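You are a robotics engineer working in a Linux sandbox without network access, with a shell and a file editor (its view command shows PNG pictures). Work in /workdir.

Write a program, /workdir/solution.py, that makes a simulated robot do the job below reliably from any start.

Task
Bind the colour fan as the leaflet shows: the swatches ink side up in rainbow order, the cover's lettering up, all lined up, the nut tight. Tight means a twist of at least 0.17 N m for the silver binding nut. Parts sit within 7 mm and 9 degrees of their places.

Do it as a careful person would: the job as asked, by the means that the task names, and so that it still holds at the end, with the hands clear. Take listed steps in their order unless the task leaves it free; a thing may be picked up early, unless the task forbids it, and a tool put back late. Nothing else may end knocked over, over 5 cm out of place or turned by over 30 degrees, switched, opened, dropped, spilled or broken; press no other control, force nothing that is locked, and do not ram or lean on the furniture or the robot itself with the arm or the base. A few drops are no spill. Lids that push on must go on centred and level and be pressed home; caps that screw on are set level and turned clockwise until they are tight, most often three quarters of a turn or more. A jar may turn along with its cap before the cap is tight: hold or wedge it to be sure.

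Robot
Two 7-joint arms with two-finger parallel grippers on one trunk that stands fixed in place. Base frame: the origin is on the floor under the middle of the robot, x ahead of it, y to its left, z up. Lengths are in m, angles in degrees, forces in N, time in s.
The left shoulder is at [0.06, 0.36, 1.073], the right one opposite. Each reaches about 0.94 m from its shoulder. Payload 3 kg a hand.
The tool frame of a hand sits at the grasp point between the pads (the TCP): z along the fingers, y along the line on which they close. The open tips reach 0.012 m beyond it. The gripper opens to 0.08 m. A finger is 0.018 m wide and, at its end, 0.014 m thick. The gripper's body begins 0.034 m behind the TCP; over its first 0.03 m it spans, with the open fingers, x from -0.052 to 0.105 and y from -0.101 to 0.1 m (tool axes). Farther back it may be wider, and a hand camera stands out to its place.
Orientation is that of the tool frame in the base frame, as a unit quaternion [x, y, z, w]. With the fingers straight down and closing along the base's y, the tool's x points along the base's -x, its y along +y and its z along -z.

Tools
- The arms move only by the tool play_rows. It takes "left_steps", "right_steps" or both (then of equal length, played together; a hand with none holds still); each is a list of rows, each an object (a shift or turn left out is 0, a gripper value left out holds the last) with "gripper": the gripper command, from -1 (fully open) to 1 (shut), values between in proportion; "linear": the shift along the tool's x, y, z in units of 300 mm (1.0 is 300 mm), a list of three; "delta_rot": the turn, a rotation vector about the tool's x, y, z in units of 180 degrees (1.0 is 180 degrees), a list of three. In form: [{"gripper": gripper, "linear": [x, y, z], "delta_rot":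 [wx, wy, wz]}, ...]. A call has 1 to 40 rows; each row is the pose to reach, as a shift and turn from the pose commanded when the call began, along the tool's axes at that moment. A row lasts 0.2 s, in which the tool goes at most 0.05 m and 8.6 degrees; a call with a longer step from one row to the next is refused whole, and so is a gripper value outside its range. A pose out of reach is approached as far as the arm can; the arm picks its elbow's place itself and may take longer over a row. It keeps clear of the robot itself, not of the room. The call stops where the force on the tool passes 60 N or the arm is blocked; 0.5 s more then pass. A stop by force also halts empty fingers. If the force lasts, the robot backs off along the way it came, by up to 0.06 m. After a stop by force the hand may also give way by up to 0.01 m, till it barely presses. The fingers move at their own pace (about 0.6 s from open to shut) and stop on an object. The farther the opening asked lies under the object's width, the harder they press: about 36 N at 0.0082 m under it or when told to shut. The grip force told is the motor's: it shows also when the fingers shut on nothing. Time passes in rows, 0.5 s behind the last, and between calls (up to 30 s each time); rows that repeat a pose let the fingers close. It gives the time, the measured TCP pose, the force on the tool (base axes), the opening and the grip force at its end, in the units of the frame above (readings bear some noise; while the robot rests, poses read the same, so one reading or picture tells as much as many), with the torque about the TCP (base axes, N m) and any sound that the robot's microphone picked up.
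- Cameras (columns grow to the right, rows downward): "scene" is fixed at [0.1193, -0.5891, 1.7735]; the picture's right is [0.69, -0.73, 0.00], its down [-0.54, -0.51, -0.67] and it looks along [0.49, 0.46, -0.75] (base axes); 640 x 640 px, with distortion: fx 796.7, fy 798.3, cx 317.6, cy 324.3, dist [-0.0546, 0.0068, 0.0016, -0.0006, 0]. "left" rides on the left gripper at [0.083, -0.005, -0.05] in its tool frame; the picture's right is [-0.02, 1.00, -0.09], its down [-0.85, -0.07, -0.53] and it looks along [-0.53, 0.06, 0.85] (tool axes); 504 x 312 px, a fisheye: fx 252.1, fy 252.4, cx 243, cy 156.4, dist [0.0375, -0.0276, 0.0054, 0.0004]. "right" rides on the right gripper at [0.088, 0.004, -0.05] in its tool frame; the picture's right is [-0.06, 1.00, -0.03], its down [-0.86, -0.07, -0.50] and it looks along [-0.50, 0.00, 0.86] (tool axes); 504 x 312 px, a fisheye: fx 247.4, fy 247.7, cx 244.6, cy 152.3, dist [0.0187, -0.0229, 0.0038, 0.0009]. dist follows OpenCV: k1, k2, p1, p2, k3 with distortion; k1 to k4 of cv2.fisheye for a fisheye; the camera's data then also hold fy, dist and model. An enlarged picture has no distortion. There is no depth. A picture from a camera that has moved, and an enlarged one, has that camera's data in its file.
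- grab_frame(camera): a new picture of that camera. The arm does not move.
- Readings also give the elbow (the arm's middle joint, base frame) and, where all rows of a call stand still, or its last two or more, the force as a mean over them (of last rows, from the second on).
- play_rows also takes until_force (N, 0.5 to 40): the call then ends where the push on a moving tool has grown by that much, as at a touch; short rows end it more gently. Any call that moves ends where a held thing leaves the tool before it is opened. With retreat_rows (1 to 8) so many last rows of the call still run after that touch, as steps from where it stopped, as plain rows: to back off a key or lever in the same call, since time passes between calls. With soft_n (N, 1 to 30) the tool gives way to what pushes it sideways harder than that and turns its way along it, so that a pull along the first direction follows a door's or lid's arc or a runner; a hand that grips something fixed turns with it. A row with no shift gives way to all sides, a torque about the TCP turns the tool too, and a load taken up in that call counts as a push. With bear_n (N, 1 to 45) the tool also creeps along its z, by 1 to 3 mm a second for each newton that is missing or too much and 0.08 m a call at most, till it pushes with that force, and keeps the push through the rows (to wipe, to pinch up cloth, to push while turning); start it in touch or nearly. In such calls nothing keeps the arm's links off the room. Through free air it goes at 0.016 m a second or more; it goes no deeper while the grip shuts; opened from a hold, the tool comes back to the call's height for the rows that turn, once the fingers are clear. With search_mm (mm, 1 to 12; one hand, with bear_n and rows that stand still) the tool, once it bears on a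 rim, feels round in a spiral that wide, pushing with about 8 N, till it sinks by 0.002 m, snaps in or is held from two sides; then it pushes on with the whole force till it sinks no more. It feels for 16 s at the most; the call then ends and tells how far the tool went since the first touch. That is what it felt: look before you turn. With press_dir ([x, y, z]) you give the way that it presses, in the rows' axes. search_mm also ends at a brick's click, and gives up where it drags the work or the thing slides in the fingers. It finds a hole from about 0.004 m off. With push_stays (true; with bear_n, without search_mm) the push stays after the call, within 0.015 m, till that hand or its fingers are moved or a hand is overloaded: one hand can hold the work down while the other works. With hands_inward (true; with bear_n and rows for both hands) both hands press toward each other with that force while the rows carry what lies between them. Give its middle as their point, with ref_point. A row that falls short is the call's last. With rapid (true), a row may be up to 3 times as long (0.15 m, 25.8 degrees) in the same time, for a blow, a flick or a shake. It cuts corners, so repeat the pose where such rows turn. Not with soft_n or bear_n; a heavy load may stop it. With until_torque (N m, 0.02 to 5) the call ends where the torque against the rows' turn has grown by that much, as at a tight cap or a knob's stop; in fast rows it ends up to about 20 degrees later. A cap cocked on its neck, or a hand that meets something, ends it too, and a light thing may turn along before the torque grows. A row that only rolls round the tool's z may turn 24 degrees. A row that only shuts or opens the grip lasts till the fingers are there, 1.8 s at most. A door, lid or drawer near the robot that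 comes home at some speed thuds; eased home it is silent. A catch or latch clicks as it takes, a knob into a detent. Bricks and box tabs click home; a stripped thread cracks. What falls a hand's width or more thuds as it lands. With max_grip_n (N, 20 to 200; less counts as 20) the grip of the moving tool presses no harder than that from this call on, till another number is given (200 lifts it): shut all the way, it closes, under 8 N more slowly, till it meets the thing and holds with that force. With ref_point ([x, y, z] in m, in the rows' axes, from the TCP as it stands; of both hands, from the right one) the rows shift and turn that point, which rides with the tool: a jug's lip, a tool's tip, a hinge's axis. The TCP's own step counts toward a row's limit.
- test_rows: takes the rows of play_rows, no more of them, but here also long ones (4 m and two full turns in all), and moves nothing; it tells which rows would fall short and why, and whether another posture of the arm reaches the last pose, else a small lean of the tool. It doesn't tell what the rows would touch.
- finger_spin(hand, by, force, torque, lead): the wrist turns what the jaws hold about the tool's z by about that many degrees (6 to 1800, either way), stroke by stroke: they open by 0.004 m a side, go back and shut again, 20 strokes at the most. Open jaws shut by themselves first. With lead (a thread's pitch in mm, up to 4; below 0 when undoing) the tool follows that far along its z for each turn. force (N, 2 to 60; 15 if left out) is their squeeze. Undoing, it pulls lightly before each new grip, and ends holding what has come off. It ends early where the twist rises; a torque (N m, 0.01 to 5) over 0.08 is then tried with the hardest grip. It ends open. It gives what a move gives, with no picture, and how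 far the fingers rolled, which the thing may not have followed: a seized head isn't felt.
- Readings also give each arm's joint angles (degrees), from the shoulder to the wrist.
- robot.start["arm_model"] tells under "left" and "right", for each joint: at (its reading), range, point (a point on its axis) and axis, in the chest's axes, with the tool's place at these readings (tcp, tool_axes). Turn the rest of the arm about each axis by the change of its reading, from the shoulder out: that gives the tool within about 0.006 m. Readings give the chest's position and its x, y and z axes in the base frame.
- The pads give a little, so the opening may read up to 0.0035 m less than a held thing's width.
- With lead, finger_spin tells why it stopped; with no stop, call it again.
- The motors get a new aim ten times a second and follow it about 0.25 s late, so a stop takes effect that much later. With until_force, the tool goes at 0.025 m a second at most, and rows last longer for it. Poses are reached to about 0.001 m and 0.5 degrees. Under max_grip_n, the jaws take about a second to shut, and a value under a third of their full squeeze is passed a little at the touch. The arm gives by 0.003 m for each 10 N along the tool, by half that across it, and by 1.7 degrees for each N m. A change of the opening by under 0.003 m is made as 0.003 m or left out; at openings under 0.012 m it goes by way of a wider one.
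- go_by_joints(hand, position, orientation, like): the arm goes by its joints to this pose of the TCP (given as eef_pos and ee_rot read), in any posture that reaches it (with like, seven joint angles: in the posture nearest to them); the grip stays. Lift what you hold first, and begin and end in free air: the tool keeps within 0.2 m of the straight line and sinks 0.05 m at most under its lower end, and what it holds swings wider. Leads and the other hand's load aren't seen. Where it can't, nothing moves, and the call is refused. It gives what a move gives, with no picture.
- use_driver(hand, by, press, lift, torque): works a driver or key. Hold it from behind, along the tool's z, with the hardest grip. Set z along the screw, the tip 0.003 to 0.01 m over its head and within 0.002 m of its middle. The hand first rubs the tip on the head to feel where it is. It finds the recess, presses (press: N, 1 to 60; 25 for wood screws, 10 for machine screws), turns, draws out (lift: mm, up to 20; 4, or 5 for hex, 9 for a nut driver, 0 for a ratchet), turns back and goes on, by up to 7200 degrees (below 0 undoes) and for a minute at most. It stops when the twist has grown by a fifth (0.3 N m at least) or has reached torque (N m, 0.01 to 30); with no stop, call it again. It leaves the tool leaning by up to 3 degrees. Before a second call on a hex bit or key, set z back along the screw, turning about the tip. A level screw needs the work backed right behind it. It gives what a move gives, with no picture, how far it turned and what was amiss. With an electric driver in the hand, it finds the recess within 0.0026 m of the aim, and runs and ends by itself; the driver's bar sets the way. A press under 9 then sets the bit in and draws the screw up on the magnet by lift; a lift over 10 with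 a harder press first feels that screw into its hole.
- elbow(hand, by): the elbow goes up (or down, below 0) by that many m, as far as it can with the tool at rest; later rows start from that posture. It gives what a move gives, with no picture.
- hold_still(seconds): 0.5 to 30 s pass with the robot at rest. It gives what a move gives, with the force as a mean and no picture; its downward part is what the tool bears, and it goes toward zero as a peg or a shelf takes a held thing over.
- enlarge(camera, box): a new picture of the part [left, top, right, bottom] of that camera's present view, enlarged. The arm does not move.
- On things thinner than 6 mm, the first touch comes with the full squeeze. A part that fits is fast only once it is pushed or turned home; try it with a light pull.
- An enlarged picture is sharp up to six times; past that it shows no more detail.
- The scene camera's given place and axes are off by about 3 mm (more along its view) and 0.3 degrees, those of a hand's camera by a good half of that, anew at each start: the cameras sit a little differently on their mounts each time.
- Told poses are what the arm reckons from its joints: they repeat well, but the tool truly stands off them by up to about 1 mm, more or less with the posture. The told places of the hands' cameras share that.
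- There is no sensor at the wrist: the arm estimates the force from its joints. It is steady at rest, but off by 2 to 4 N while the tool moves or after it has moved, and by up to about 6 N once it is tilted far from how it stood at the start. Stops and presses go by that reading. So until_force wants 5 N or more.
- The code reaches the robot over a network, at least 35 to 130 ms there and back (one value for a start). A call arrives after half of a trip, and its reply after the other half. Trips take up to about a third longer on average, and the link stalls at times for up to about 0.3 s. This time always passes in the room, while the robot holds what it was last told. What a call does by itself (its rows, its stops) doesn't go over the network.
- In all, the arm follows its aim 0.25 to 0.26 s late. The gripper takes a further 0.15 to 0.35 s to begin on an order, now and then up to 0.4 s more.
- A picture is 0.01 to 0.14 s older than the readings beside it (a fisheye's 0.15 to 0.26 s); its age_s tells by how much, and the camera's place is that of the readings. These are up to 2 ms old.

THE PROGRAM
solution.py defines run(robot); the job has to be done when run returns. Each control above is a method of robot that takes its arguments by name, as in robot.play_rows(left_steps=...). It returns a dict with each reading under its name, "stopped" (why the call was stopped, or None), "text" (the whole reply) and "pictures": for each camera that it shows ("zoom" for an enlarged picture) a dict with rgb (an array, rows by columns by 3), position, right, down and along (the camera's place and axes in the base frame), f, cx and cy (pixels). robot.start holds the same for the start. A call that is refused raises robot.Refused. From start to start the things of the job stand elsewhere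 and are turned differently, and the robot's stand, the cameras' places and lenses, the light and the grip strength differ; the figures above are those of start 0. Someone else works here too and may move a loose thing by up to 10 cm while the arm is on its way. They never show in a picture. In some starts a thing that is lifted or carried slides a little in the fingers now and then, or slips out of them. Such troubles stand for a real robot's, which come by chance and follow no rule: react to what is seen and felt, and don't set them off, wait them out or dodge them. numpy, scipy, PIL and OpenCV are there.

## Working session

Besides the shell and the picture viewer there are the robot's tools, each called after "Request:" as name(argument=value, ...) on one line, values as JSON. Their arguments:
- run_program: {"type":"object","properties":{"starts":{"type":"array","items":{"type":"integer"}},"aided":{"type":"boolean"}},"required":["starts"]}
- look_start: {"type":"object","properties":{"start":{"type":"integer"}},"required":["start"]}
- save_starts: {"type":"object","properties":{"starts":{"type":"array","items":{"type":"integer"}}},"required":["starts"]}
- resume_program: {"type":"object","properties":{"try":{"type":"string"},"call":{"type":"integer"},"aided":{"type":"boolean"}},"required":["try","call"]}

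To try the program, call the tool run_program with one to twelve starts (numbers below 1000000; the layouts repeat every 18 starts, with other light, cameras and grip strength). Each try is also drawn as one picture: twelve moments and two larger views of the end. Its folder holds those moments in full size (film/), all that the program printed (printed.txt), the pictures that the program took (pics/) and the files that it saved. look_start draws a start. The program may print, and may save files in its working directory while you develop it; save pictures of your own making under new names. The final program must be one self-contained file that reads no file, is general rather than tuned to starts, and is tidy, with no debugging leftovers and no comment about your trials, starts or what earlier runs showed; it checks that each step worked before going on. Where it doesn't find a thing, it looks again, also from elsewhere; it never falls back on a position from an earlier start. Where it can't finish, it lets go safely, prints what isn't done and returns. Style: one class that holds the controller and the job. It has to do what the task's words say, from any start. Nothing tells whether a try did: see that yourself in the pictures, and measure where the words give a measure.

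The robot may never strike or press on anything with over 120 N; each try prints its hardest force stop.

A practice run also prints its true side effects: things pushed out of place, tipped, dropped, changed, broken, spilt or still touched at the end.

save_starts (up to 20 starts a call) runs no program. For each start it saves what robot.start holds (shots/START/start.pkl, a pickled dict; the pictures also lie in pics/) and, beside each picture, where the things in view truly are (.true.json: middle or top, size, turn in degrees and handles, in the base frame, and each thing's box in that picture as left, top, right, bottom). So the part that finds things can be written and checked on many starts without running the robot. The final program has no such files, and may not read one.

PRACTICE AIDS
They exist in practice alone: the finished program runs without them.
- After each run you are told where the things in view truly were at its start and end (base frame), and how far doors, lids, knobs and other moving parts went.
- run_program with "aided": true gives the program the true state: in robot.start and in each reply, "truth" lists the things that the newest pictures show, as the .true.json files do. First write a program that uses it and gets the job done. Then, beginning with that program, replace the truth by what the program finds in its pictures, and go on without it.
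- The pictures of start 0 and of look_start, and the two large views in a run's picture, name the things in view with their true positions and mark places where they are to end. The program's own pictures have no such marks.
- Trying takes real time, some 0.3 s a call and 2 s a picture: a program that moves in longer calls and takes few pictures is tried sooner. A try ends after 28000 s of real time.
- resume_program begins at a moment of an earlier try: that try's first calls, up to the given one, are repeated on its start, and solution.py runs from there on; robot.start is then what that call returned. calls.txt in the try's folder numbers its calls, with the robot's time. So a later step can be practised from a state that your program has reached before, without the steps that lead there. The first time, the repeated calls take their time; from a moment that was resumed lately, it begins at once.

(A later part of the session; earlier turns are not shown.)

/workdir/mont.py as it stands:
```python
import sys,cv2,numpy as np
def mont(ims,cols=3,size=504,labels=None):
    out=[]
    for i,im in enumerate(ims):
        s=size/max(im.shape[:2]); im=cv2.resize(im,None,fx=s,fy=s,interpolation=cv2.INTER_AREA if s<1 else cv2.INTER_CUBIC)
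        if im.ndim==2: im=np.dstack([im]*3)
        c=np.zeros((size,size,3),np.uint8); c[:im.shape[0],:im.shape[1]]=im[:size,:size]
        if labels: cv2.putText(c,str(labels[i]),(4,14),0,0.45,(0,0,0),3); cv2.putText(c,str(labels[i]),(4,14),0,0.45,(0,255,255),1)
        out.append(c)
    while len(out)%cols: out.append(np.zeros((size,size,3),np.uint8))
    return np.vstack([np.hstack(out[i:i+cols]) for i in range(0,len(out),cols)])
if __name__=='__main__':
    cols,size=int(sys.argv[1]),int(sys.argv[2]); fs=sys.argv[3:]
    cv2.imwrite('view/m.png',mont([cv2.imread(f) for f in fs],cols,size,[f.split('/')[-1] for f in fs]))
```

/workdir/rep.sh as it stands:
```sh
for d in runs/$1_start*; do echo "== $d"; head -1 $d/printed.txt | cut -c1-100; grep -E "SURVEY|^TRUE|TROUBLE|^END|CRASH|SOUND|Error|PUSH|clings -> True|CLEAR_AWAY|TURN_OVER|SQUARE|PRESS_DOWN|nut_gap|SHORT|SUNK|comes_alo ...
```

Request:
run_program(starts=[185,186,187,188,189,190,191,192,193,194,195,196], aided=false)

```text
start 185: the program ran to its end; ended at 689 s after 538 calls; force stops 0; side effects: none; picture: runs/066_start185/film.png
truly, at the start (base frame, m): fan back cover middle [0.602, -0.078, 0.757], turned -84.0 degrees; purple swatch middle [0.698, 0.205, 0.75], turned -3.0 degrees; blue swatch middle [0.628, -0.308, 0.75], turned -3.0 degrees; teal swatch middle [0.7, 0.132, 0.75], turned 5.0 degrees; green swatch middle [0.696, 0.275, 0.75], turned -5.0 degrees; yellow swatch middle [0.634, -0.238, 0.75], turned -9.0 degrees; orange swatch middle [0.625, -0.379, 0.75], turned 13.0 degrees; red swatch middle [0.703, 0.07, 0.75], turned 10.0 degrees; fan front cover middle [0.625, -0.45, 0.75], turned 5.0 degrees; silver binding nut middle [0.812, -0.331, 0.743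], turned 121.0 degrees; drying rack middle [0.635, -0.345, 0.741], turned -93.0 degrees; drying rack middle [0.704, 0.172, 0.741], turned -88.0 degrees
truly, at the end (base frame, m): fan back cover middle [0.604, -0.073, 0.757], turned -81.0 degrees; purple swatch middle [0.603, -0.072, 0.744], turned -81.0 degrees; blue swatch middle [0.603, -0.072, 0.747], turned -81.0 degrees; teal swatch middle [0.603, -0.072, 0.75], turned -81.0 degrees; green swatch middle [0.603, -0.073, 0.753], turned -81.0 degrees; yellow swatch middle [0.603, -0.073, 0.756], turned -81.0 degrees; orange swatch middle [0.604, -0.073, 0.759], turned -81.0 degrees; red swatch middle [0.602, -0.073, 0.762], turned -83.0 degrees; fan front cover middle [0.601, -0.073, 0.766], turned -83.0 degrees; silver binding nut middle [0.597, -0.028, 0.777], turned 93.0 degrees; drying rack middle [0.635, -0.345, 0.741], turned -93.0 degrees

start 186: the program ran to its end; ended at 762 s after 517 calls; force stops 0; side effects: none; picture: runs/066_start186/film.png
truly, at the start (base frame, m): fan back cover middle [0.72, -0.151, 0.758], turned -36.0 degrees; purple swatch middle [0.679, -0.307, 0.752], turned -22.0 degrees; blue swatch middle [0.774, 0.216, 0.747], turned 12.0 degrees; teal swatch middle [0.826, 0.031, 0.752], turned 18.0 degrees; green swatch middle [0.655, -0.367, 0.752], turned -22.0 degrees; yellow swatch middle [0.788, 0.152, 0.752], turned 12.0 degrees; orange swatch middle [0.63, -0.428, 0.752], turned -22.0 degrees; red swatch middle [0.802, 0.088, 0.752], turned 12.0 degrees; fan front cover middle [0.704, -0.242, 0.745], turned -22.0 degrees; silver binding nut middle [0.793, -0.339, 0.744], turned -82.0 degrees; drying rack middle [0.661, -0.383, 0.742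], turned -112.0 degrees
truly, at the end (base frame, m): fan back cover middle [0.637, -0.078, 0.758], turned -75.0 degrees; purple swatch middle [0.637, -0.077, 0.746], turned -74.0 degrees; blue swatch middle [0.637, -0.078, 0.749], turned -74.0 degrees; teal swatch middle [0.637, -0.078, 0.752], turned -74.0 degrees; green swatch middle [0.637, -0.078, 0.755], turned -74.0 degrees; yellow swatch middle [0.637, -0.078, 0.758], turned -74.0 degrees; orange swatch middle [0.637, -0.078, 0.761], turned -74.0 degrees; red swatch middle [0.637, -0.078, 0.764], turned -74.0 degrees; fan front cover middle [0.637, -0.078, 0.767], turned -74.0 degrees; silver binding nut middle [0.625, -0.035, 0.778], turned -26.0 degrees; drying rack middle [0.661, -0.383, 0.742], turned -112.0 degrees

start 187: the program ran to its end; ended at 1008 s after 714 calls; force stops 0; side effects: none; picture: runs/066_start187/film.png
truly, at the start (base frame, m): fan back cover middle [0.766, 0.079, 0.756], turned 83.0 degrees; purple swatch middle [0.698, -0.171, 0.747], turned 15.0 degrees; blue swatch middle [0.685, 0.293, 0.741], turned -12.0 degrees; teal swatch middle [0.643, 0.098, 0.747], turned -12.0 degrees; green swatch middle [0.715, -0.236, 0.747], turned 15.0 degrees; yellow swatch middle [0.67, 0.228, 0.745], turned -13.0 degrees; orange swatch middle [0.716, -0.289, 0.747], turned 8.0 degrees; red swatch middle [0.657, 0.163, 0.747], turned -12.0 degrees; fan front cover middle [0.671, -0.113, 0.748], turned 13.0 degrees; silver binding nut middle [0.844, -0.067, 0.741], turned -168.0 degrees; drying rack middle [0.635, 0.184, 0.739], turned -70.0 degrees; drying rack middle [0.687, -0.204, 0.739], turned -63.0 degrees; colour fan leaflet middle [0.987, 0.052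, 0.857], turned -92.0 degrees
truly, at the end (base frame, m): fan back cover middle [0.584, 0.003, 0.756], turned -72.0 degrees; purple swatch middle [0.584, 0.003, 0.743], turned -72.0 degrees; blue swatch middle [0.584, 0.002, 0.746], turned -72.0 degrees; teal swatch middle [0.584, 0.002, 0.749], turned -72.0 degrees; green swatch middle [0.584, 0.002, 0.752], turned -72.0 degrees; yellow swatch middle [0.584, 0.002, 0.755], turned -72.0 degrees; orange swatch middle [0.584, 0.002, 0.759], turned -72.0 degrees; red swatch middle [0.584, 0.002, 0.762], turned -72.0 degrees; fan front cover middle [0.583, 0.002, 0.765], turned -73.0 degrees; silver binding nut middle [0.57, 0.047, 0.777], turned -62.0 degrees

start 188: the program ran to its end; ended at 716 s after 510 calls; force stops 0; side effects: none; picture: runs/066_start188/film.png
truly, at the start (base frame, m): fan back cover middle [0.635, 0.196, 0.76], turned -35.0 degrees; purple swatch middle [0.802, 0.298, 0.755], turned 168.0 degrees; blue swatch middle [0.763, 0.153, 0.755], turned 157.0 degrees; teal swatch middle [0.825, 0.369, 0.755], turned 165.0 degrees; green swatch middle [0.83, -0.269, 0.755], turned -168.0 degrees; yellow swatch middle [0.783, -0.042, 0.755], turned -171.0 degrees; orange swatch middle [0.815, -0.196, 0.755], turned 16.0 degrees; red swatch middle [0.779, 0.218, 0.755], turned -11.0 degrees; fan front cover middle [0.803, -0.123, 0.755], turned 172.0 degrees; silver binding nut middle [0.64, -0.315, 0.747], turned 98.0 degrees; drying rack middle [0.797, 0.258, 0.746], turned -106.0 degrees; drying rack middle [0.813, -0.156, 0.746], turned -79.0 degrees
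truly, at the end (base frame, m): fan back cover middle [0.634, 0.089, 0.76], turned 66.0 degrees; purple swatch middle [0.634, 0.089, 0.748], turned 66.0 degrees; blue swatch middle [0.634, 0.088, 0.751], turned 66.0 degrees; teal swatch middle [0.634, 0.089, 0.754], turned 66.0 degrees; green swatch middle [0.634, 0.089, 0.757], turned 66.0 degrees; yellow swatch middle [0.634, 0.088, 0.759], turned 66.0 degrees; orange swatch middle [0.634, 0.088, 0.762], turned 66.0 degrees; red swatch middle [0.634, 0.088, 0.765], turned 66.0 degrees; fan front cover middle [0.635, 0.088, 0.768], turned 66.0 degrees; silver binding nut middle [0.617, 0.05, 0.779], turned 61.0 degrees

start 189: the program ran to its end; ended at 628 s after 435 calls; force stops 0; side effects: sf teal is still touched; picture: runs/066_start189/film.png
truly, at the start (base frame, m): fan back cover middle [0.684, 0.27, 0.772], turned -75.0 degrees; purple swatch middle [0.828, 0.167, 0.764], turned 2.0 degrees; blue swatch middle [0.825, 0.312, 0.764], turned 1.0 degrees; teal swatch middle [0.829, 0.105, 0.764], turned 1.0 degrees; green swatch middle [0.778, -0.246, 0.764], turned -1.0 degrees; yellow swatch middle [0.813, 0.224, 0.764], turned -5.0 degrees; orange swatch middle [0.787, -0.385, 0.759], turned 0.0 degrees; red swatch middle [0.803, -0.296, 0.764], turned -3.0 degrees; fan front cover middle [0.785, -0.177, 0.763], turned 1.0 degrees; silver binding nut middle [0.724, 0.059, 0.758], turned -61.0 degrees; drying rack middle [0.839, -0.31, 0.755], turned -71.0 degrees
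truly, at the end (base frame, m): fan back cover middle [0.639, 0.08, 0.772], turned 70.0 degrees; purple swatch middle [0.639, 0.08, 0.76], turned 70.0 degrees; blue swatch middle [0.64, 0.08, 0.763], turned 70.0 degrees; teal swatch middle [0.654, 0.114, 0.938], turned 70.0 degrees; green swatch middle [0.778, -0.246, 0.764], turned -1.0 degrees; yellow swatch middle [0.814, 0.228, 0.764], turned -6.0 degrees; orange swatch middle [0.787, -0.385, 0.759], turned 0.0 degrees; red swatch middle [0.803, -0.296, 0.764], turned -3.0 degrees; fan front cover middle [0.785, -0.177, 0.763], turned 1.0 degrees; silver binding nut middle [0.724, 0.059, 0.758], turned -61.0 degrees; drying rack middle [0.836, 0.184, 0.755], turned -101.0 degrees; colour fan leaflet middle [1.023, 0.056, 0.883], turned -95.0 degrees
Stopped because the stack is not where it was. Not done: adding the teal, adding the green, adding the yellow, adding the orange, adding the red, adding the front cover, binding the fan with the nut.

start 190: the program ran to its end; ended at 798 s after 565 calls; force stops 0; side effects: none; picture: runs/066_start190/film.png
truly, at the start (base frame, m): fan back cover middle [0.748, 0.01, 0.767], turned -31.0 degrees; purple swatch middle [0.803, 0.202, 0.76], turned 156.0 degrees; blue swatch middle [0.767, -0.162, 0.76], turned 163.0 degrees; teal swatch middle [0.88, 0.413, 0.76], turned 171.0 degrees; green swatch middle [0.855, 0.35, 0.76], turned 158.0 degrees; yellow swatch middle [0.767, -0.229, 0.76], turned 170.0 degrees; orange swatch middle [0.755, -0.377, 0.76], turned -11.0 degrees; red swatch middle [0.763, -0.306, 0.76], turned 180.0 degrees; fan front cover middle [0.832, 0.273, 0.761], turned 170.0 degrees; silver binding nut middle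 [0.772, 0.13, 0.754], turned -36.0 degrees; drying rack middle [0.77, -0.271, 0.752], turned -94.0 degrees; drying rack middle [0.845, 0.309, 0.752], turned -108.0 degrees
truly, at the end (base frame, m): fan back cover middle [0.685, 0.006, 0.767], turned 69.0 degrees; purple swatch middle [0.686, 0.007, 0.755], turned 70.0 degrees; blue swatch middle [0.686, 0.007, 0.758], turned 70.0 degrees; teal swatch middle [0.686, 0.007, 0.761], turned 70.0 degrees; green swatch middle [0.686, 0.007, 0.764], turned 70.0 degrees; yellow swatch middle [0.686, 0.007, 0.767], turned 70.0 degrees; orange swatch middle [0.686, 0.006, 0.77], turned 70.0 degrees; red swatch middle [0.686, 0.006, 0.773], turned 69.0 degrees; fan front cover middle [0.687, 0.006, 0.777], turned 69.0 degrees; silver binding nut middle [0.669, -0.036, 0.788], turned 173.0 degrees

start 191: the program ran to its end; ended at 473 s after 352 calls; force stops 0; side effects: none; picture: runs/066_start191/film.png
truly, at the start (base frame, m): fan back cover middle [0.626, 0.059, 0.771], turned -93.0 degrees; purple swatch middle [0.732, -0.076, 0.761], turned 4.0 degrees; blue swatch middle [0.811, 0.377, 0.759], turned -19.0 degrees; teal swatch middle [0.746, 0.182, 0.761], turned -19.0 degrees; green swatch middle [0.738, -0.144, 0.76], turned 4.0 degrees; yellow swatch middle [0.79, 0.312, 0.763], turned -18.0 degrees; orange swatch middle [0.743, -0.213, 0.759], turned 4.0 degrees; red swatch middle [0.768, 0.247, 0.763], turned -18.0 degrees; fan front cover middle [0.727, -0.005, 0.76], turned 5.0 degrees; silver binding nut middle [0.821, 0.098, 0.757], turned 133.0 degrees; drying rack middle [0.769, 0.296, 0.754], turned -77.0 degrees; drying rack middle [0.791, -0.139, 0.754], turned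 -80.0 degrees
truly, at the end (base frame, m): fan back cover middle [0.641, 0.07, 0.771], turned 71.0 degrees; purple swatch middle [0.64, 0.07, 0.758], turned 71.0 degrees; blue swatch middle [0.641, 0.069, 0.761], turned 71.0 degrees; teal swatch middle [0.642, 0.069, 0.764], turned 71.0 degrees; green swatch middle [0.64, 0.07, 0.768], turned 72.0 degrees; yellow swatch middle [0.64, 0.07, 0.771], turned 72.0 degrees; orange swatch middle [0.64, 0.069, 0.774], turned 72.0 degrees; red swatch middle [0.643, 0.072, 0.788], turned 70.0 degrees; fan front cover middle [0.727, -0.004, 0.76], turned 6.0 degrees; silver binding nut middle [0.821, 0.098, 0.757], turned 133.0 degrees
Stopped because the red does not lie flat on the stack. Not done: adding the red, adding the front cover, binding the fan with the nut.

start 192: the program ran to its end; ended at 765 s after 567 calls; force stops 0; side effects: none; picture: runs/066_start192/film.png
truly, at the start (base frame, m): fan back cover middle [0.633, -0.168, 0.759], turned 50.0 degrees; purple swatch middle [0.78, -0.211, 0.754], turned 15.0 degrees; blue swatch middle [0.655, 0.196, 0.754], turned -1.0 degrees; teal swatch middle [0.662, 0.269, 0.754], turned -176.0 degrees; green swatch middle [0.665, 0.343, 0.754], turned 1.0 degrees; yellow swatch middle [0.777, -0.275, 0.754], turned 7.0 degrees; orange swatch middle [0.769, -0.132, 0.754], turned 7.0 degrees; red swatch middle [0.774, -0.062, 0.754], turned 0.0 degrees; fan front cover middle [0.648, 0.126, 0.754], turned 10.0 degrees; silver binding nut middle [0.711, 0.061, 0.746], turned -147.0 degrees; drying rack middle [0.659, 0.233, 0.745], turned -97.0 degrees; drying rack middle [0.778, -0.17, 0.745], turned -87.0 degrees
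truly, at the end (base frame, m): fan back cover middle [0.608, -0.122, 0.758], turned -71.0 degrees; purple swatch middle [0.607, -0.121, 0.747], turned -71.0 degrees; blue swatch middle [0.608, -0.122, 0.75], turned -71.0 degrees; teal swatch middle [0.607, -0.122, 0.753], turned -71.0 degrees; green swatch middle [0.607, -0.122, 0.755], turned -71.0 degrees; yellow swatch middle [0.608, -0.122, 0.758], turned -71.0 degrees; orange swatch middle [0.608, -0.122, 0.761], turned -71.0 degrees; red swatch middle [0.608, -0.122, 0.764], turned -71.0 degrees; fan front cover middle [0.607, -0.122, 0.767], turned -71.0 degrees; silver binding nut middle [0.594, -0.082, 0.778], turned 148.0 degrees

start 193: the program ran to its end; ended at 792 s after 568 calls; force stops 0; side effects: none; picture: runs/066_start193/film.png
truly, at the start (base frame, m): fan back cover middle [0.755, 0.019, 0.757], turned 41.0 degrees; purple swatch middle [0.778, 0.286, 0.751], turned -15.0 degrees; blue swatch middle [0.803, 0.439, 0.751], turned 173.0 degrees; teal swatch middle [0.773, -0.186, 0.751], turned 145.0 degrees; green swatch middle [0.806, -0.118, 0.751], turned 135.0 degrees; yellow swatch middle [0.736, -0.246, 0.751], turned 142.0 degrees; orange swatch middle [0.701, -0.322, 0.751], turned 171.0 degrees; red swatch middle [0.768, 0.208, 0.751], turned -172.0 degrees; fan front cover middle [0.789, 0.358, 0.752], turned 146.0 degrees; silver binding nut middle [0.672, 0.211, 0.744], turned -13.0 degrees; drying rack middle [0.757, -0.22, 0.743], turned -118.0 degrees; drying rack middle [0.791, 0.322, 0.743], turned -99.0 degrees
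truly, at the end (base frame, m): fan back cover middle [0.685, 0.003, 0.757], turned 69.0 degrees; purple swatch middle [0.685, 0.003, 0.746], turned 69.0 degrees; blue swatch middle [0.685, 0.003, 0.748], turned 69.0 degrees; teal swatch middle [0.685, 0.003, 0.751], turned 69.0 degrees; green swatch middle [0.685, 0.003, 0.754], turned 69.0 degrees; yellow swatch middle [0.685, 0.004, 0.757], turned 69.0 degrees; orange swatch middle [0.686, 0.004, 0.759], turned 69.0 degrees; red swatch middle [0.686, 0.003, 0.762], turned 68.0 degrees; fan front cover middle [0.686, 0.002, 0.765], turned 68.0 degrees; silver binding nut middle [0.67, -0.035, 0.776], turned -4.0 degrees

start 194: the program ran to its end; ended at 754 s after 534 calls; force stops 0; side effects: none; picture: runs/066_start194/film.png
truly, at the start (base frame, m): fan back cover middle [0.729, 0.197, 0.754], turned -160.0 degrees; purple swatch middle [0.81, -0.093, 0.746], turned 5.0 degrees; blue swatch middle [0.73, 0.537, 0.732], turned 13.0 degrees; teal swatch middle [0.771, 0.318, 0.746], turned 18.0 degrees; green swatch middle [0.816, -0.165, 0.742], turned 4.0 degrees; yellow swatch middle [0.746, 0.467, 0.741], turned 13.0 degrees; orange swatch middle [0.821, -0.236, 0.732], turned 5.0 degrees; red swatch middle [0.761, 0.397, 0.746], turned 13.0 degrees; fan front cover middle [0.804, -0.022, 0.747], turned 5.0 degrees; silver binding nut middle [0.617, 0.393, 0.74], turned 94.0 degrees; drying rack middle [0.83, -0.089, 0.738], turned -41.0 degrees; drying rack middle [0.811, 0.443, 0.738], turned -106.0 degrees
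truly, at the end (base frame, m): fan back cover middle [0.662, 0.036, 0.754], turned 75.0 degrees; purple swatch middle [0.662, 0.036, 0.741], turned 76.0 degrees; blue swatch middle [0.662, 0.037, 0.744], turned 76.0 degrees; teal swatch middle [0.662, 0.036, 0.747], turned 76.0 degrees; green swatch middle [0.662, 0.036, 0.75], turned 76.0 degrees; yellow swatch middle [0.662, 0.037, 0.753], turned 76.0 degrees; orange swatch middle [0.662, 0.036, 0.757], turned 76.0 degrees; red swatch middle [0.663, 0.036, 0.76], turned 75.0 degrees; fan front cover middle [0.663, 0.036, 0.763], turned 74.0 degrees; silver binding nut middle [0.65, -0.008, 0.774], turned -87.0 degrees

start 195: the program ran to its end; ended at 812 s after 606 calls; force stops 0; side effects: none; picture: runs/066_start195/film.png
truly, at the start (base frame, m): fan back cover middle [0.682, 0.282, 0.765], turned -84.0 degrees; purple swatch middle [0.791, -0.034, 0.756], turned -3.0 degrees; blue swatch middle [0.82, 0.395, 0.756], turned 7.0 degrees; teal swatch middle [0.84, 0.197, 0.75], turned 17.0 degrees; green swatch middle [0.788, -0.104, 0.756], turned -3.0 degrees; yellow swatch middle [0.824, 0.314, 0.756], turned 6.0 degrees; orange swatch middle [0.784, -0.173, 0.756], turned -3.0 degrees; red swatch middle [0.837, 0.257, 0.753], turned 6.0 degrees; fan front cover middle [0.795, 0.035, 0.756], turned -3.0 degrees; silver binding nut middle [0.874, 0.102, 0.751], turned -68.0 degrees; drying rack middle [0.769, -0.076, 0.748], turned -84.0 degrees; drying rack middle [0.845, 0.336, 0.748], turned -55.0 degrees
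truly, at the end (base frame, m): fan back cover middle [0.675, 0.037, 0.765], turned -76.0 degrees; purple swatch middle [0.675, 0.037, 0.752], turned -77.0 degrees; blue swatch middle [0.674, 0.038, 0.755], turned -77.0 degrees; teal swatch middle [0.673, 0.038, 0.758], turned -77.0 degrees; green swatch middle [0.676, 0.038, 0.762], turned -76.0 degrees; yellow swatch middle [0.676, 0.038, 0.765], turned -76.0 degrees; orange swatch middle [0.674, 0.038, 0.768], turned -77.0 degrees; red swatch middle [0.675, 0.038, 0.771], turned -77.0 degrees; fan front cover middle [0.795, 0.035, 0.756], turned -3.0 degrees; silver binding nut middle [0.874, 0.102, 0.751], turned -68.0 degrees
Stopped because the front cover was not found. Not done: adding the front cover, binding the fan with the nut.

start 196: the program ran to its end; ended at 885 s after 652 calls; force stops 0; side effects: none; picture: runs/066_start196/film.png
truly, at the start (base frame, m): fan back cover middle [0.77, -0.087, 0.767], turned 62.0 degrees; purple swatch middle [0.766, 0.201, 0.759], turned 13.0 degrees; blue swatch middle [0.76, 0.272, 0.754], turned 11.0 degrees; teal swatch middle [0.805, 0.064, 0.757], turned 11.0 degrees; green swatch middle [0.78, 0.114, 0.759], turned 12.0 degrees; yellow swatch middle [0.713, -0.315, 0.759], turned 32.0 degrees; orange swatch middle [0.782, -0.437, 0.759], turned 25.0 degrees; red swatch middle [0.767, -0.361, 0.759], turned 14.0 degrees; fan front cover middle [0.691, -0.243, 0.746], turned 26.0 degrees; silver binding nut middle [0.615, -0.063, 0.754], turned -150.0 degrees; drying rack middle [0.773, -0.386, 0.751], turned -61.0 degrees; drying rack middle [0.788, 0.145, 0.751], turned -43.0 degrees
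truly, at the end (base frame, m): fan back cover middle [0.685, -0.007, 0.767], turned -67.0 degrees; purple swatch middle [0.685, -0.008, 0.755], turned -67.0 degrees; blue swatch middle [0.685, -0.008, 0.758], turned -67.0 degrees; teal swatch middle [0.685, -0.008, 0.761], turned -67.0 degrees; green swatch middle [0.685, -0.008, 0.764], turned -67.0 degrees; yellow swatch middle [0.685, -0.007, 0.767], turned -67.0 degrees; orange swatch middle [0.685, -0.007, 0.77], turned -67.0 degrees; red swatch middle [0.685, -0.008, 0.773], turned -68.0 degrees; fan front cover middle [0.685, -0.008, 0.777], turned -68.0 degrees; silver binding nut middle [0.668, 0.035, 0.788], turned 12.0 degrees; drying rack middle [0.774, -0.387, 0.751], turned -61.0 degrees
```

```bash
cd /workdir && bash rep.sh 066 14
```

```text
== runs/066_start185
SURVEY 0.7337 1.0191  []|SAVED 270 red 1.019|SUNK [5.5]|nut_gap -> 0.0002 v101 |END 688.7 2069 22 front cover| putdowns 0 sights 9
== runs/066_start186
SURVEY 0.7347 1.0195  []|TROUBLE check_load the teal does not lie in the hand as it should # 121 v 31|SAVED 305 red 1.016|PUSH <front cover[702.9 -242.8 747.5] h157.7 t24.4 sup=1> <[76.0 1.7 3.7] h-179.9 t24.4 cos=3.02 right way[22.|SUNK [2.1]|nut_gap -> 0.0010 v105 |END 762.2 1896 25 front cover| putdowns 2 sights 9
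== runs/066_start187
SURVEY 0.7319 1.0634  []|PUSH <green[714.4 -236.1 749.4] h-165.3 t0.0 sup=1 mis=0.0127> <[79.1 0.0 4.0] h180.0 t0.0 cos=4.13 right way[|clings -> True v66 |clings -> True v67 |clings -> True v68 |TROUBLE thread the hole did not go over the post # 429 v 112|clings -> True v123 |SAVED 482 red 1.069|SUNK [3.8]|nut_gap -> 0.0001 v154 |END 1008.3 1950 36 front cover| putdowns 4 sights 15
== runs/066_start188
SURVEY 0.7384 0.9364  []|SAVED 289 red 0.946|SUNK [3.3]|nut_gap -> 0.0009 v102 |END 716.1 2104 24 front cover| putdowns 1 sights 9
== runs/066_start189
Stopped because the stack is not where it was. Not done: adding the teal, adding the green, adding t
SURVEY 0.7487 1.0345  []|TROUBLE thread the stack is not where it was # 197 v 49|TROUBLE thread the stack is not where it was # 231 v 58|TROUBLE thread the stack is not where it was # 265 v 67|TROUBLE thread the stack is not where it was # 299 v 76|TROUBLE thread the stack is not where it was # 333 v 85|TROUBLE thread the stack is not where it was # 367 v 94|TROUBLE thread the stack is not where it was # 401 v 103|TROUBLE thread the stack is not where it was # 435 v 112|CRASH Traceback (most recent call last):|if s.reading['clock']-s.t0>1150 or s.troubles>7: raise SystemError('cut off')|SystemError: cut off|END 628.0 622 39 blue| putdowns 11 sights 3
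== runs/066_start190
SURVEY 0.7447 1.0214  []|SAVED 299 red 1.036|SUNK [2.9]|nut_gap -> -0.0004 v104 |END 798.1 2094 24 front cover| putdowns 2 sights 9
== runs/066_start191
Stopped because the red does not lie flat on the stack. Not done: adding the red, adding the front c
SURVEY 0.748 1.0720  []|TROUBLE thread the red slipped out of the fingers # 291 v 81|PRESS_DOWN|TROUBLE add_plate the red does not lie flat on the stack # 300 v 82|PRESS_DOWN|TROUBLE add_plate the red does not lie flat on the stack # 308 v 83|PRESS_DOWN|TROUBLE add_plate the red does not lie flat on the stack # 316 v 84|PRESS_DOWN|TROUBLE add_plate the red does not lie flat on the stack # 324 v 85|PRESS_DOWN|TROUBLE add_plate the red does not lie flat on the stack # 332 v 86|PRESS_DOWN|TROUBLE add_plate the red does not lie flat on the stack # 342 v 87| putdowns 1 sights 8
== runs/066_start192
SURVEY 0.7375 0.9518  []|TROUBLE check_load the green does not lie in the hand as it should # 166 v 44|SAVED 323 red 0.961|SUNK [4.2]|nut_gap -> 7.625e-05 v115 |END 764.6 2357 25 front cover| putdowns 2 sights 9
== runs/066_start193
SURVEY 0.7359 0.9232  []|TROUBLE take the back cover slipped out of the fingers # 36 v 8|clings -> True v70 |SAVED 308 red 0.939|TROUBLE thread the front cover slipped out of the fingers # 322 v 86|SUNK [2.7]|nut_gap -> 0.0007 v113 |END 792.4 2485 27 front cover| putdowns 2 sights 9
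== runs/066_start194
SURVEY 0.7306 1.0247  []|SAVED 287 red 1.031|SUNK [1.8]|nut_gap -> 0.0006 v106 |END 753.7 1896 26 front cover| putdowns 2 sights 9
== runs/066_start195
Stopped because the front cover was not found. Not done: adding the front cover, binding the fan wit
SURVEY 0.7413 1.0653  ['front cover']|SAVED 315 red 1.07|TROUBLE find the front cover was not found # 350 v 98|TROUBLE find the front cover was not found # 386 v 112|TROUBLE find the front cover was not found # 423 v 126|TROUBLE find the front cover was not found # 459 v 140|TROUBLE find the front cover was not found # 495 v 154|TROUBLE find the front cover was not found # 533 v 168|TROUBLE find the front cover was not found # 569 v 182|TROUBLE find the front cover was not found # 606 v 196|SAVED 606 red 1.07|SAVED 606 red 1.07|SAVED 606 red 1.07|CRASH Traceback (most recent call last):| putdowns 2 sights 7
== runs/066_start196
SURVEY 0.7453 1.0303  []|TROUBLE take the fingers did not get beside the teal # 113 v 29|TROUBLE put_down the teal slipped out of the fingers # 128 v 32|PUSH <teal[820.1 24.1 748.4] h155.8 t0.0 sup=1 mis=0.0272 fac=1> <[-0.0 -0.0 16.0] h159.2 t25.0 cos=7.47 left |TURN_OVER left|SAVED 401 red 1.041|SUNK [3.2]|nut_gap -> -0.0010 v129 |END 884.9 2314 40 front cover| putdowns 4 sights 10
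```

```bash
cd /workdir && cat dg.sh lg.sh t_log.py; cat src/d_find.py | sed -n 1,125p
```

```text
# dg.sh RUNDIR PATTERN N : digest of events from the first line matching PATTERN
awk "/$2/{f=1} f" runs/$1/log.txt | grep -E "find.* ->|choose|TROUBLE|PUSH|CLEAR_|PUT_|ADD_|DROP|TURN_|SOUND|GAVE|clearing|SQUARE|BIND|TIGHTEN" | sed 's/^ *//; s/ mis=[0-9.e-]*//; s/\(PUSH\|CLEAR_AWAY\) <[^>]*>/\1/; s/\([0-9]\)\.[0-9]\([] ]\)/\1\2/g; s/play_rows.*SOUND/SOUND/' | cut -c1-120 | head -${3:-30}
# lg.sh RUNDIR FROM TO : compact log between two calls
sed -n "/#$2 /,/#$3 /p" runs/$1/log.txt | sed 's/play_rows //; s/ Mz[^ ]*//; s/stopped in row \([0-9]*\) ([a-z ]*): the/STOP\1/; s/^ *//' | cut -c1-${4:-135}
import pickle,cv2,numpy as np
from core import *
import core
def states(run):
    out=[]
    with open(f'runs/{run}/states.pkl','rb') as f:
        while True:
            try: out.append(pickle.load(f))
            except EOFError: return out
def ctl(run,k=-1):
    s=FanBinder.__new__(FanBinder); vars(s).update(states(run)[k])
    s.area=lattice(np.arange(*WORK_DEPTHS, CELL), np.arange(*WORK_WIDTHS, CELL), [s.table])[:, :, 0]
    for p in s.parts.values(): vars(p).setdefault('face_down',False)
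    vars(s).setdefault('cleared',[])
    return s
def raw(run):
    out={}
    with open(f'runs/{run}/views.pkl','rb') as f:
        while True:
            try: t=pickle.load(f); out[t[0]]=t
            except EOFError: return out
def getview(run,n,s=None):
    s=s or ctl(run); _,pic,cam,tool,op,hand,held=raw(run)[n]
    pic=dict(pic,rgb=cv2.imread(f'runs/{run}/v{n:03d}.jpg')[:,:,::-1])
    if n<=6: cam=shifted(cam,-tool.R@s.camera_error[hand])
    v=make_view(pic,cam,tool,op,s.area[::3,::3][s.bare[::3,::3]],getattr(s,"table_tints",{hand:[]})[hand]); v.hand=hand; v.held=held and changed(held,face_down=getattr(held,'face_down',False)); v.n=n; v.im=np.ascontiguousarray(pic['rgb'][:,:,::-1]); return v
def dots(v,pts,col=(0,0,255),im=None,k=1):
    for p in project(v,np.asarray(pts).reshape(-1,3)): cv2.circle(v.im if im is None else im,tuple(int(x) for x in np.round(((p+.5)*k-.5)*8)),8,col,-1,cv2.LINE_AA,3)
def getpic(run,n,s,twin,op=0.03):
    import json
    j=json.load(open(f'runs/{run}/pics/{n:03d}_zoom.json')); j['rgb']=cv2.imread(f'runs/{run}/pics/{n:03d}_zoom.png')[:,:,::-1]
    fs={t[5]:(t[1]['f'],t[1]['cx']) for t in raw(twin).values()}; hand=min(fs,key=lambda h:abs(fs[h][0]-j['f'])+abs(fs[h][1]-j['cx']))
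    axes=Rotation.from_matrix(np.stack([j[k] for k in("right","down","along")],1)).as_matrix(); cam=frame(j['position'],axes); tool=absolute(cam,s.mount[hand]); cam=shifted(cam,-tool.R@s.camera_error[hand])
    v=make_view(j,cam,tool,op,s.area[::3,::3][s.bare[::3,::3]],s.table_tints[hand]); v.hand=hand; v.n=n; v.im=np.ascontiguousarray(j['rgb'][:,:,::-1]); return v


def overhead(views, kind, points):
    """The share of a colour class at points, as a mean over the views that show them."""
    pixels = [project(view, points) for view in views]
    total = sum(sample(view.share[kind] * view.clear, at) for view, at in zip(views, pixels))
    return total / np.maximum(sum(sample(view.clear, at) for view, at in zip(views, pixels)), 0.5)


def swatch_level(views, area):
    """The height at which the views agree best about where the swatches' colours are."""
    colours = [view.tint[..., :2] * (view.clear * sum(view.share[name] for name in SWATCHES))[..., None]
               for view in views]

    def agreement(z):
        points = area[::2, ::2] * [1, 1, 0] + z * UP
        maps = np.array([seen(view, image, points) for view, image in zip(views, colours)])
        return np.sum(maps.sum(0) ** 2) / np.sum(maps ** 2)
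    return max(np.arange(*WORK_HEIGHTS, 0.004), key=agreement)


def face(plate, margin=0.0):
    """Points all over a plate's top face."""
    halves = np.array([LENGTH, WIDTH]) * plate.scale / 2 + margin
    xs, ys = (np.linspace(-half, half, round(half / 0.002) + 1) for half in halves)
    return place(plate, lattice(xs, ys, [0]).reshape(-1, 3))


def beyond(plate, points):
    """How far points lie outside of a plate's outline."""
    return (np.abs((points - plate.p) @ plate.R)[..., :2] - np.array([LENGTH, WIDTH]) * plate.scale / 2).max(-1)


def showing(views, points, part=0.4):
    return [view for view in views if seen(view, view.clear, points).mean() > part]


def at_level(view, part, height):
    """A part, moved along the line of sight to a known height."""
    return shifted(part, (part.p - view.p) * (height - part.p[2]) / (part.p[2] - view.p[2]))


def best_pattern(image, area, radius, yaws, pattern):
    """Where and how turned a map is highest on the first mask of a pattern and lowest on its second."""
    cells = lattice(*2 * [np.arange(-round(radius / CELL), round(radius / CELL) + 1) * CELL], [0])[:, :, 0]
    masks = (pattern(*np.moveaxis(cells @ turn("z", yaw), -1, 0)[:2]) for yaw in yaws)
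    scores = np.array([cv2.filter2D(image, -1, on / on.sum() - off / off.sum(), borderType=cv2.BORDER_CONSTANT)
                       for on, off in masks])
    best = np.unravel_index(scores.argmax(), scores.shape)
    return frame(area[best[1:]], turn("z", yaws[best[0]]), score=float(scores[best]))


def find_leaflet(views, area):
    """A frame on the leaflet's lower edge, with x pointing behind it."""
    def edge(x, y):
        return (np.abs(x - 0.009) < 0.009) & (np.abs(y) < 0.2), (np.abs(x + 0.007) < 0.007) & (np.abs(y) < 0.2)
    leaflet = best_pattern(overhead(views, "pale", area), area, 0.205, np.arange(-45, 46, 1.5), edge)
    return leaflet if leaflet.score > 0.15 else None


def find_plate(views, name, area, allowed, scale, face_down=False):
    """The plate of that name, if the views show it in the allowed cells of an area."""
    def rectangle(x, y):
        outside = np.maximum(np.abs(x) - LENGTH * scale / 2, np.abs(y) - WIDTH * scale / 2)
        return outside < 0, np.abs(outside - 0.006) < 0.004

    wanted = SimpleNamespace(name=name, scale=scale, face_down=face_down)
    share = overhead(views, paint(wanted), area) * allowed
    for _ in range(4):
        spot = best_pattern(share, area, 0.08, np.arange(0, 180, 7.5), rectangle)
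        plate = changed(wanted, p=spot.p, R=spot.R)
        near = showing(views, face(plate))
        if spot.score < 0.2 or not near:
            break
        share[beyond(plate, area) < 0.004] = 0
        reaches = (0.012, 0.012, 0.008, 0.005, 0.003, 0.0015, 0.001)
        plate = fit_plate(near, plate, reaches)
        if plate.support < 0.85:
            wider = fit_plate(near, plate, (0.03, 0.03, 0.02, *reaches))
            plate = wider if wider.support > plate.support + 0.08 else plate
        if plate.support > 0.5 and plate.R[2, 2] > 0.7 and overhead(near, paint(plate), face(plate)).mean() > 0.4:
            plate = tell_ends(near, plate)
            if plate.name == name:
                return plate
    return None


def outdates(views, plate, known):
    """Whether a passing sight of a plate is good enough to replace its known pose."""
    still_there = overhead(views, paint(known), face(known)).mean() > 0.7
    return plate.support > (0.85 if still_there else 0.6) and unit(views[0].p - plate.p)[2] > 0.6


def tell_ends(views, plate):
    """Turns a plate's frame toward its hole or post, and tells the two covers apart."""
    def hole(end):
        def rim(_, centre):
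            return centre + HOLE_RADIUS * end.scale * ring(32) @ end.R.T, np.cross(UP, ring(32)) @ end.R.T
        return fit_shape(views, place(end, [HOLE_X * end.scale, 0, 0]), rim, (0.0016, 0.0008, 0)).support

    def lettering(end):
        strip = place(end, lattice(np.arange(-50, -15, 0.5), np.arange(-4, 5), [0])[:, :, 0] * 0.001 * end.scale)
        scores = []
        for view in views:
            rgb = seen(view, view.rgb, strip) + 8
            lighter = np.log(rgb[..., 2].mean() / (np.median(seen(view, view.rgb, face(end))[:, 2]) + 8))
            strokes = np.log(rgb[..., 1])
            scores.append(min(lighter, 0.35) + 4 * np.median(np.abs(strokes - cv2.blur(strokes, (1, 15)))))
        return np.mean(scores)

    def brass(end):
        thread = [HOLE_X, 0, POST_TOP - THICKNESS[BACK]] + lattice([-2, 2], [-2, 2], np.arange(-11, 1)) * 0.001
        points = place(end, thread * end.scale)
        return sum(overhead(views, kind, points).mean() for kind in ("yellow", "orange", "wood"))

    views = showing(views, face(plate), 0.9) or views
    ends = [changed(plate, R=plate.R @ turn("z", yaw)) for yaw in (0, 180)]
    if plate.name in SWATCHES or plate.face_down:
        return max(ends, key=hole)
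    lettered = max(map(lettering, ends)) > 0.33
    cover = max(ends, key=lettering if lettered else brass)
    cover.name = FRONT if lettered else BACK
    return cover
```

```bash
cd /workdir && bash lg.sh 066_start189 186 232 150 | grep -v "^#" | head -40; python3 mont.py 3 420 runs/066_start189/v04{7,8,9}.jpg runs/066_start191/v08{0,2,4}.jpg runs/066_start195/v00{1,4}.jpg runs/066_start195/v091.jpg
```

```text
take -> right v45 
check_load -> v46 v46 <teal[8.8 -0.1 9.6] h0.2 t0.1 sup=0.995 mis=0.0139>
fetch -> right v46 
THREAD right
check_load -> v47 v47 <teal[8.8 -0.1 9.7] h0.1 t0.2 sup=0.98 mis=0.0139>
check_load -> v48 v48 <teal[8.8 -0.1 9.7] h0.1 t0.0 sup=0.96 mis=0.0139>
check_load -> v49 v49 <teal[8.8 -0.0 9.6] h0.1 t0.4 sup=0.99 mis=0.0139>
TROUBLE thread the stack is not where it was # 197 v 49
PUT_DOWN right
choose_spot -> <teal[730.0 -36.0 751.8] h-139.8 t0.0> v49 
clings -> False v50 
ADD_PLATE teal
find -> <teal[730.0 -36.5 751.8] h-139.8 t0.0 sup=1 mis=0.0081> v51 
on_post -> False v51 
PLACE_STACK
find -> <blue[641.9 79.6 763.3] h-109.9 t0.0 sup=0.894 mis=0.0213> v52 
choose_spot -> <blue[640.0 81.0 763.3] h-110.0 t0.0> v52 
FETCH teal
find -> <teal[730.2 -36.6 751.8] h-139.8 t0.0 sup=1 mis=0.00665> v53 
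choose_grip -> <[-9.3 0.0 4.0] h0.0 t0.0 cos=2.06 ope=0.0498 right> v53 
TAKE <teal[730.2 -36.6 751.8] h-139.8 t0.0 sup=1 mis=0.00665> <[-9.3 0.0 4.0] h0.0 t0.0 cos=2.06 ope=0.0498 right>
take -> right v54 
check_load -> v55 v55 <teal[9.2 -0.1 9.2] h0.0 t0.3 sup=0.986 mis=0.00556>
fetch -> right v55 
THREAD right
check_load -> v56 v56 <teal[9.2 -0.1 9.3] h-0.0 t0.1 sup=0.979 mis=0.00556>
check_load -> v57 v57 <teal[9.2 -0.1 9.3] h0.0 t0.2 sup=0.981 mis=0.00556>
check_load -> v58 v58 <teal[9.2 -0.0 9.2] h-0.0 t0.5 sup=0.98 mis=0.00556>
TROUBLE thread the stack is not where it was # 231 v 58
PUT_DOWN right
choose_spot -> <teal[730.0 -36.0 751.8] h-139.7 t0.0> v58 
```

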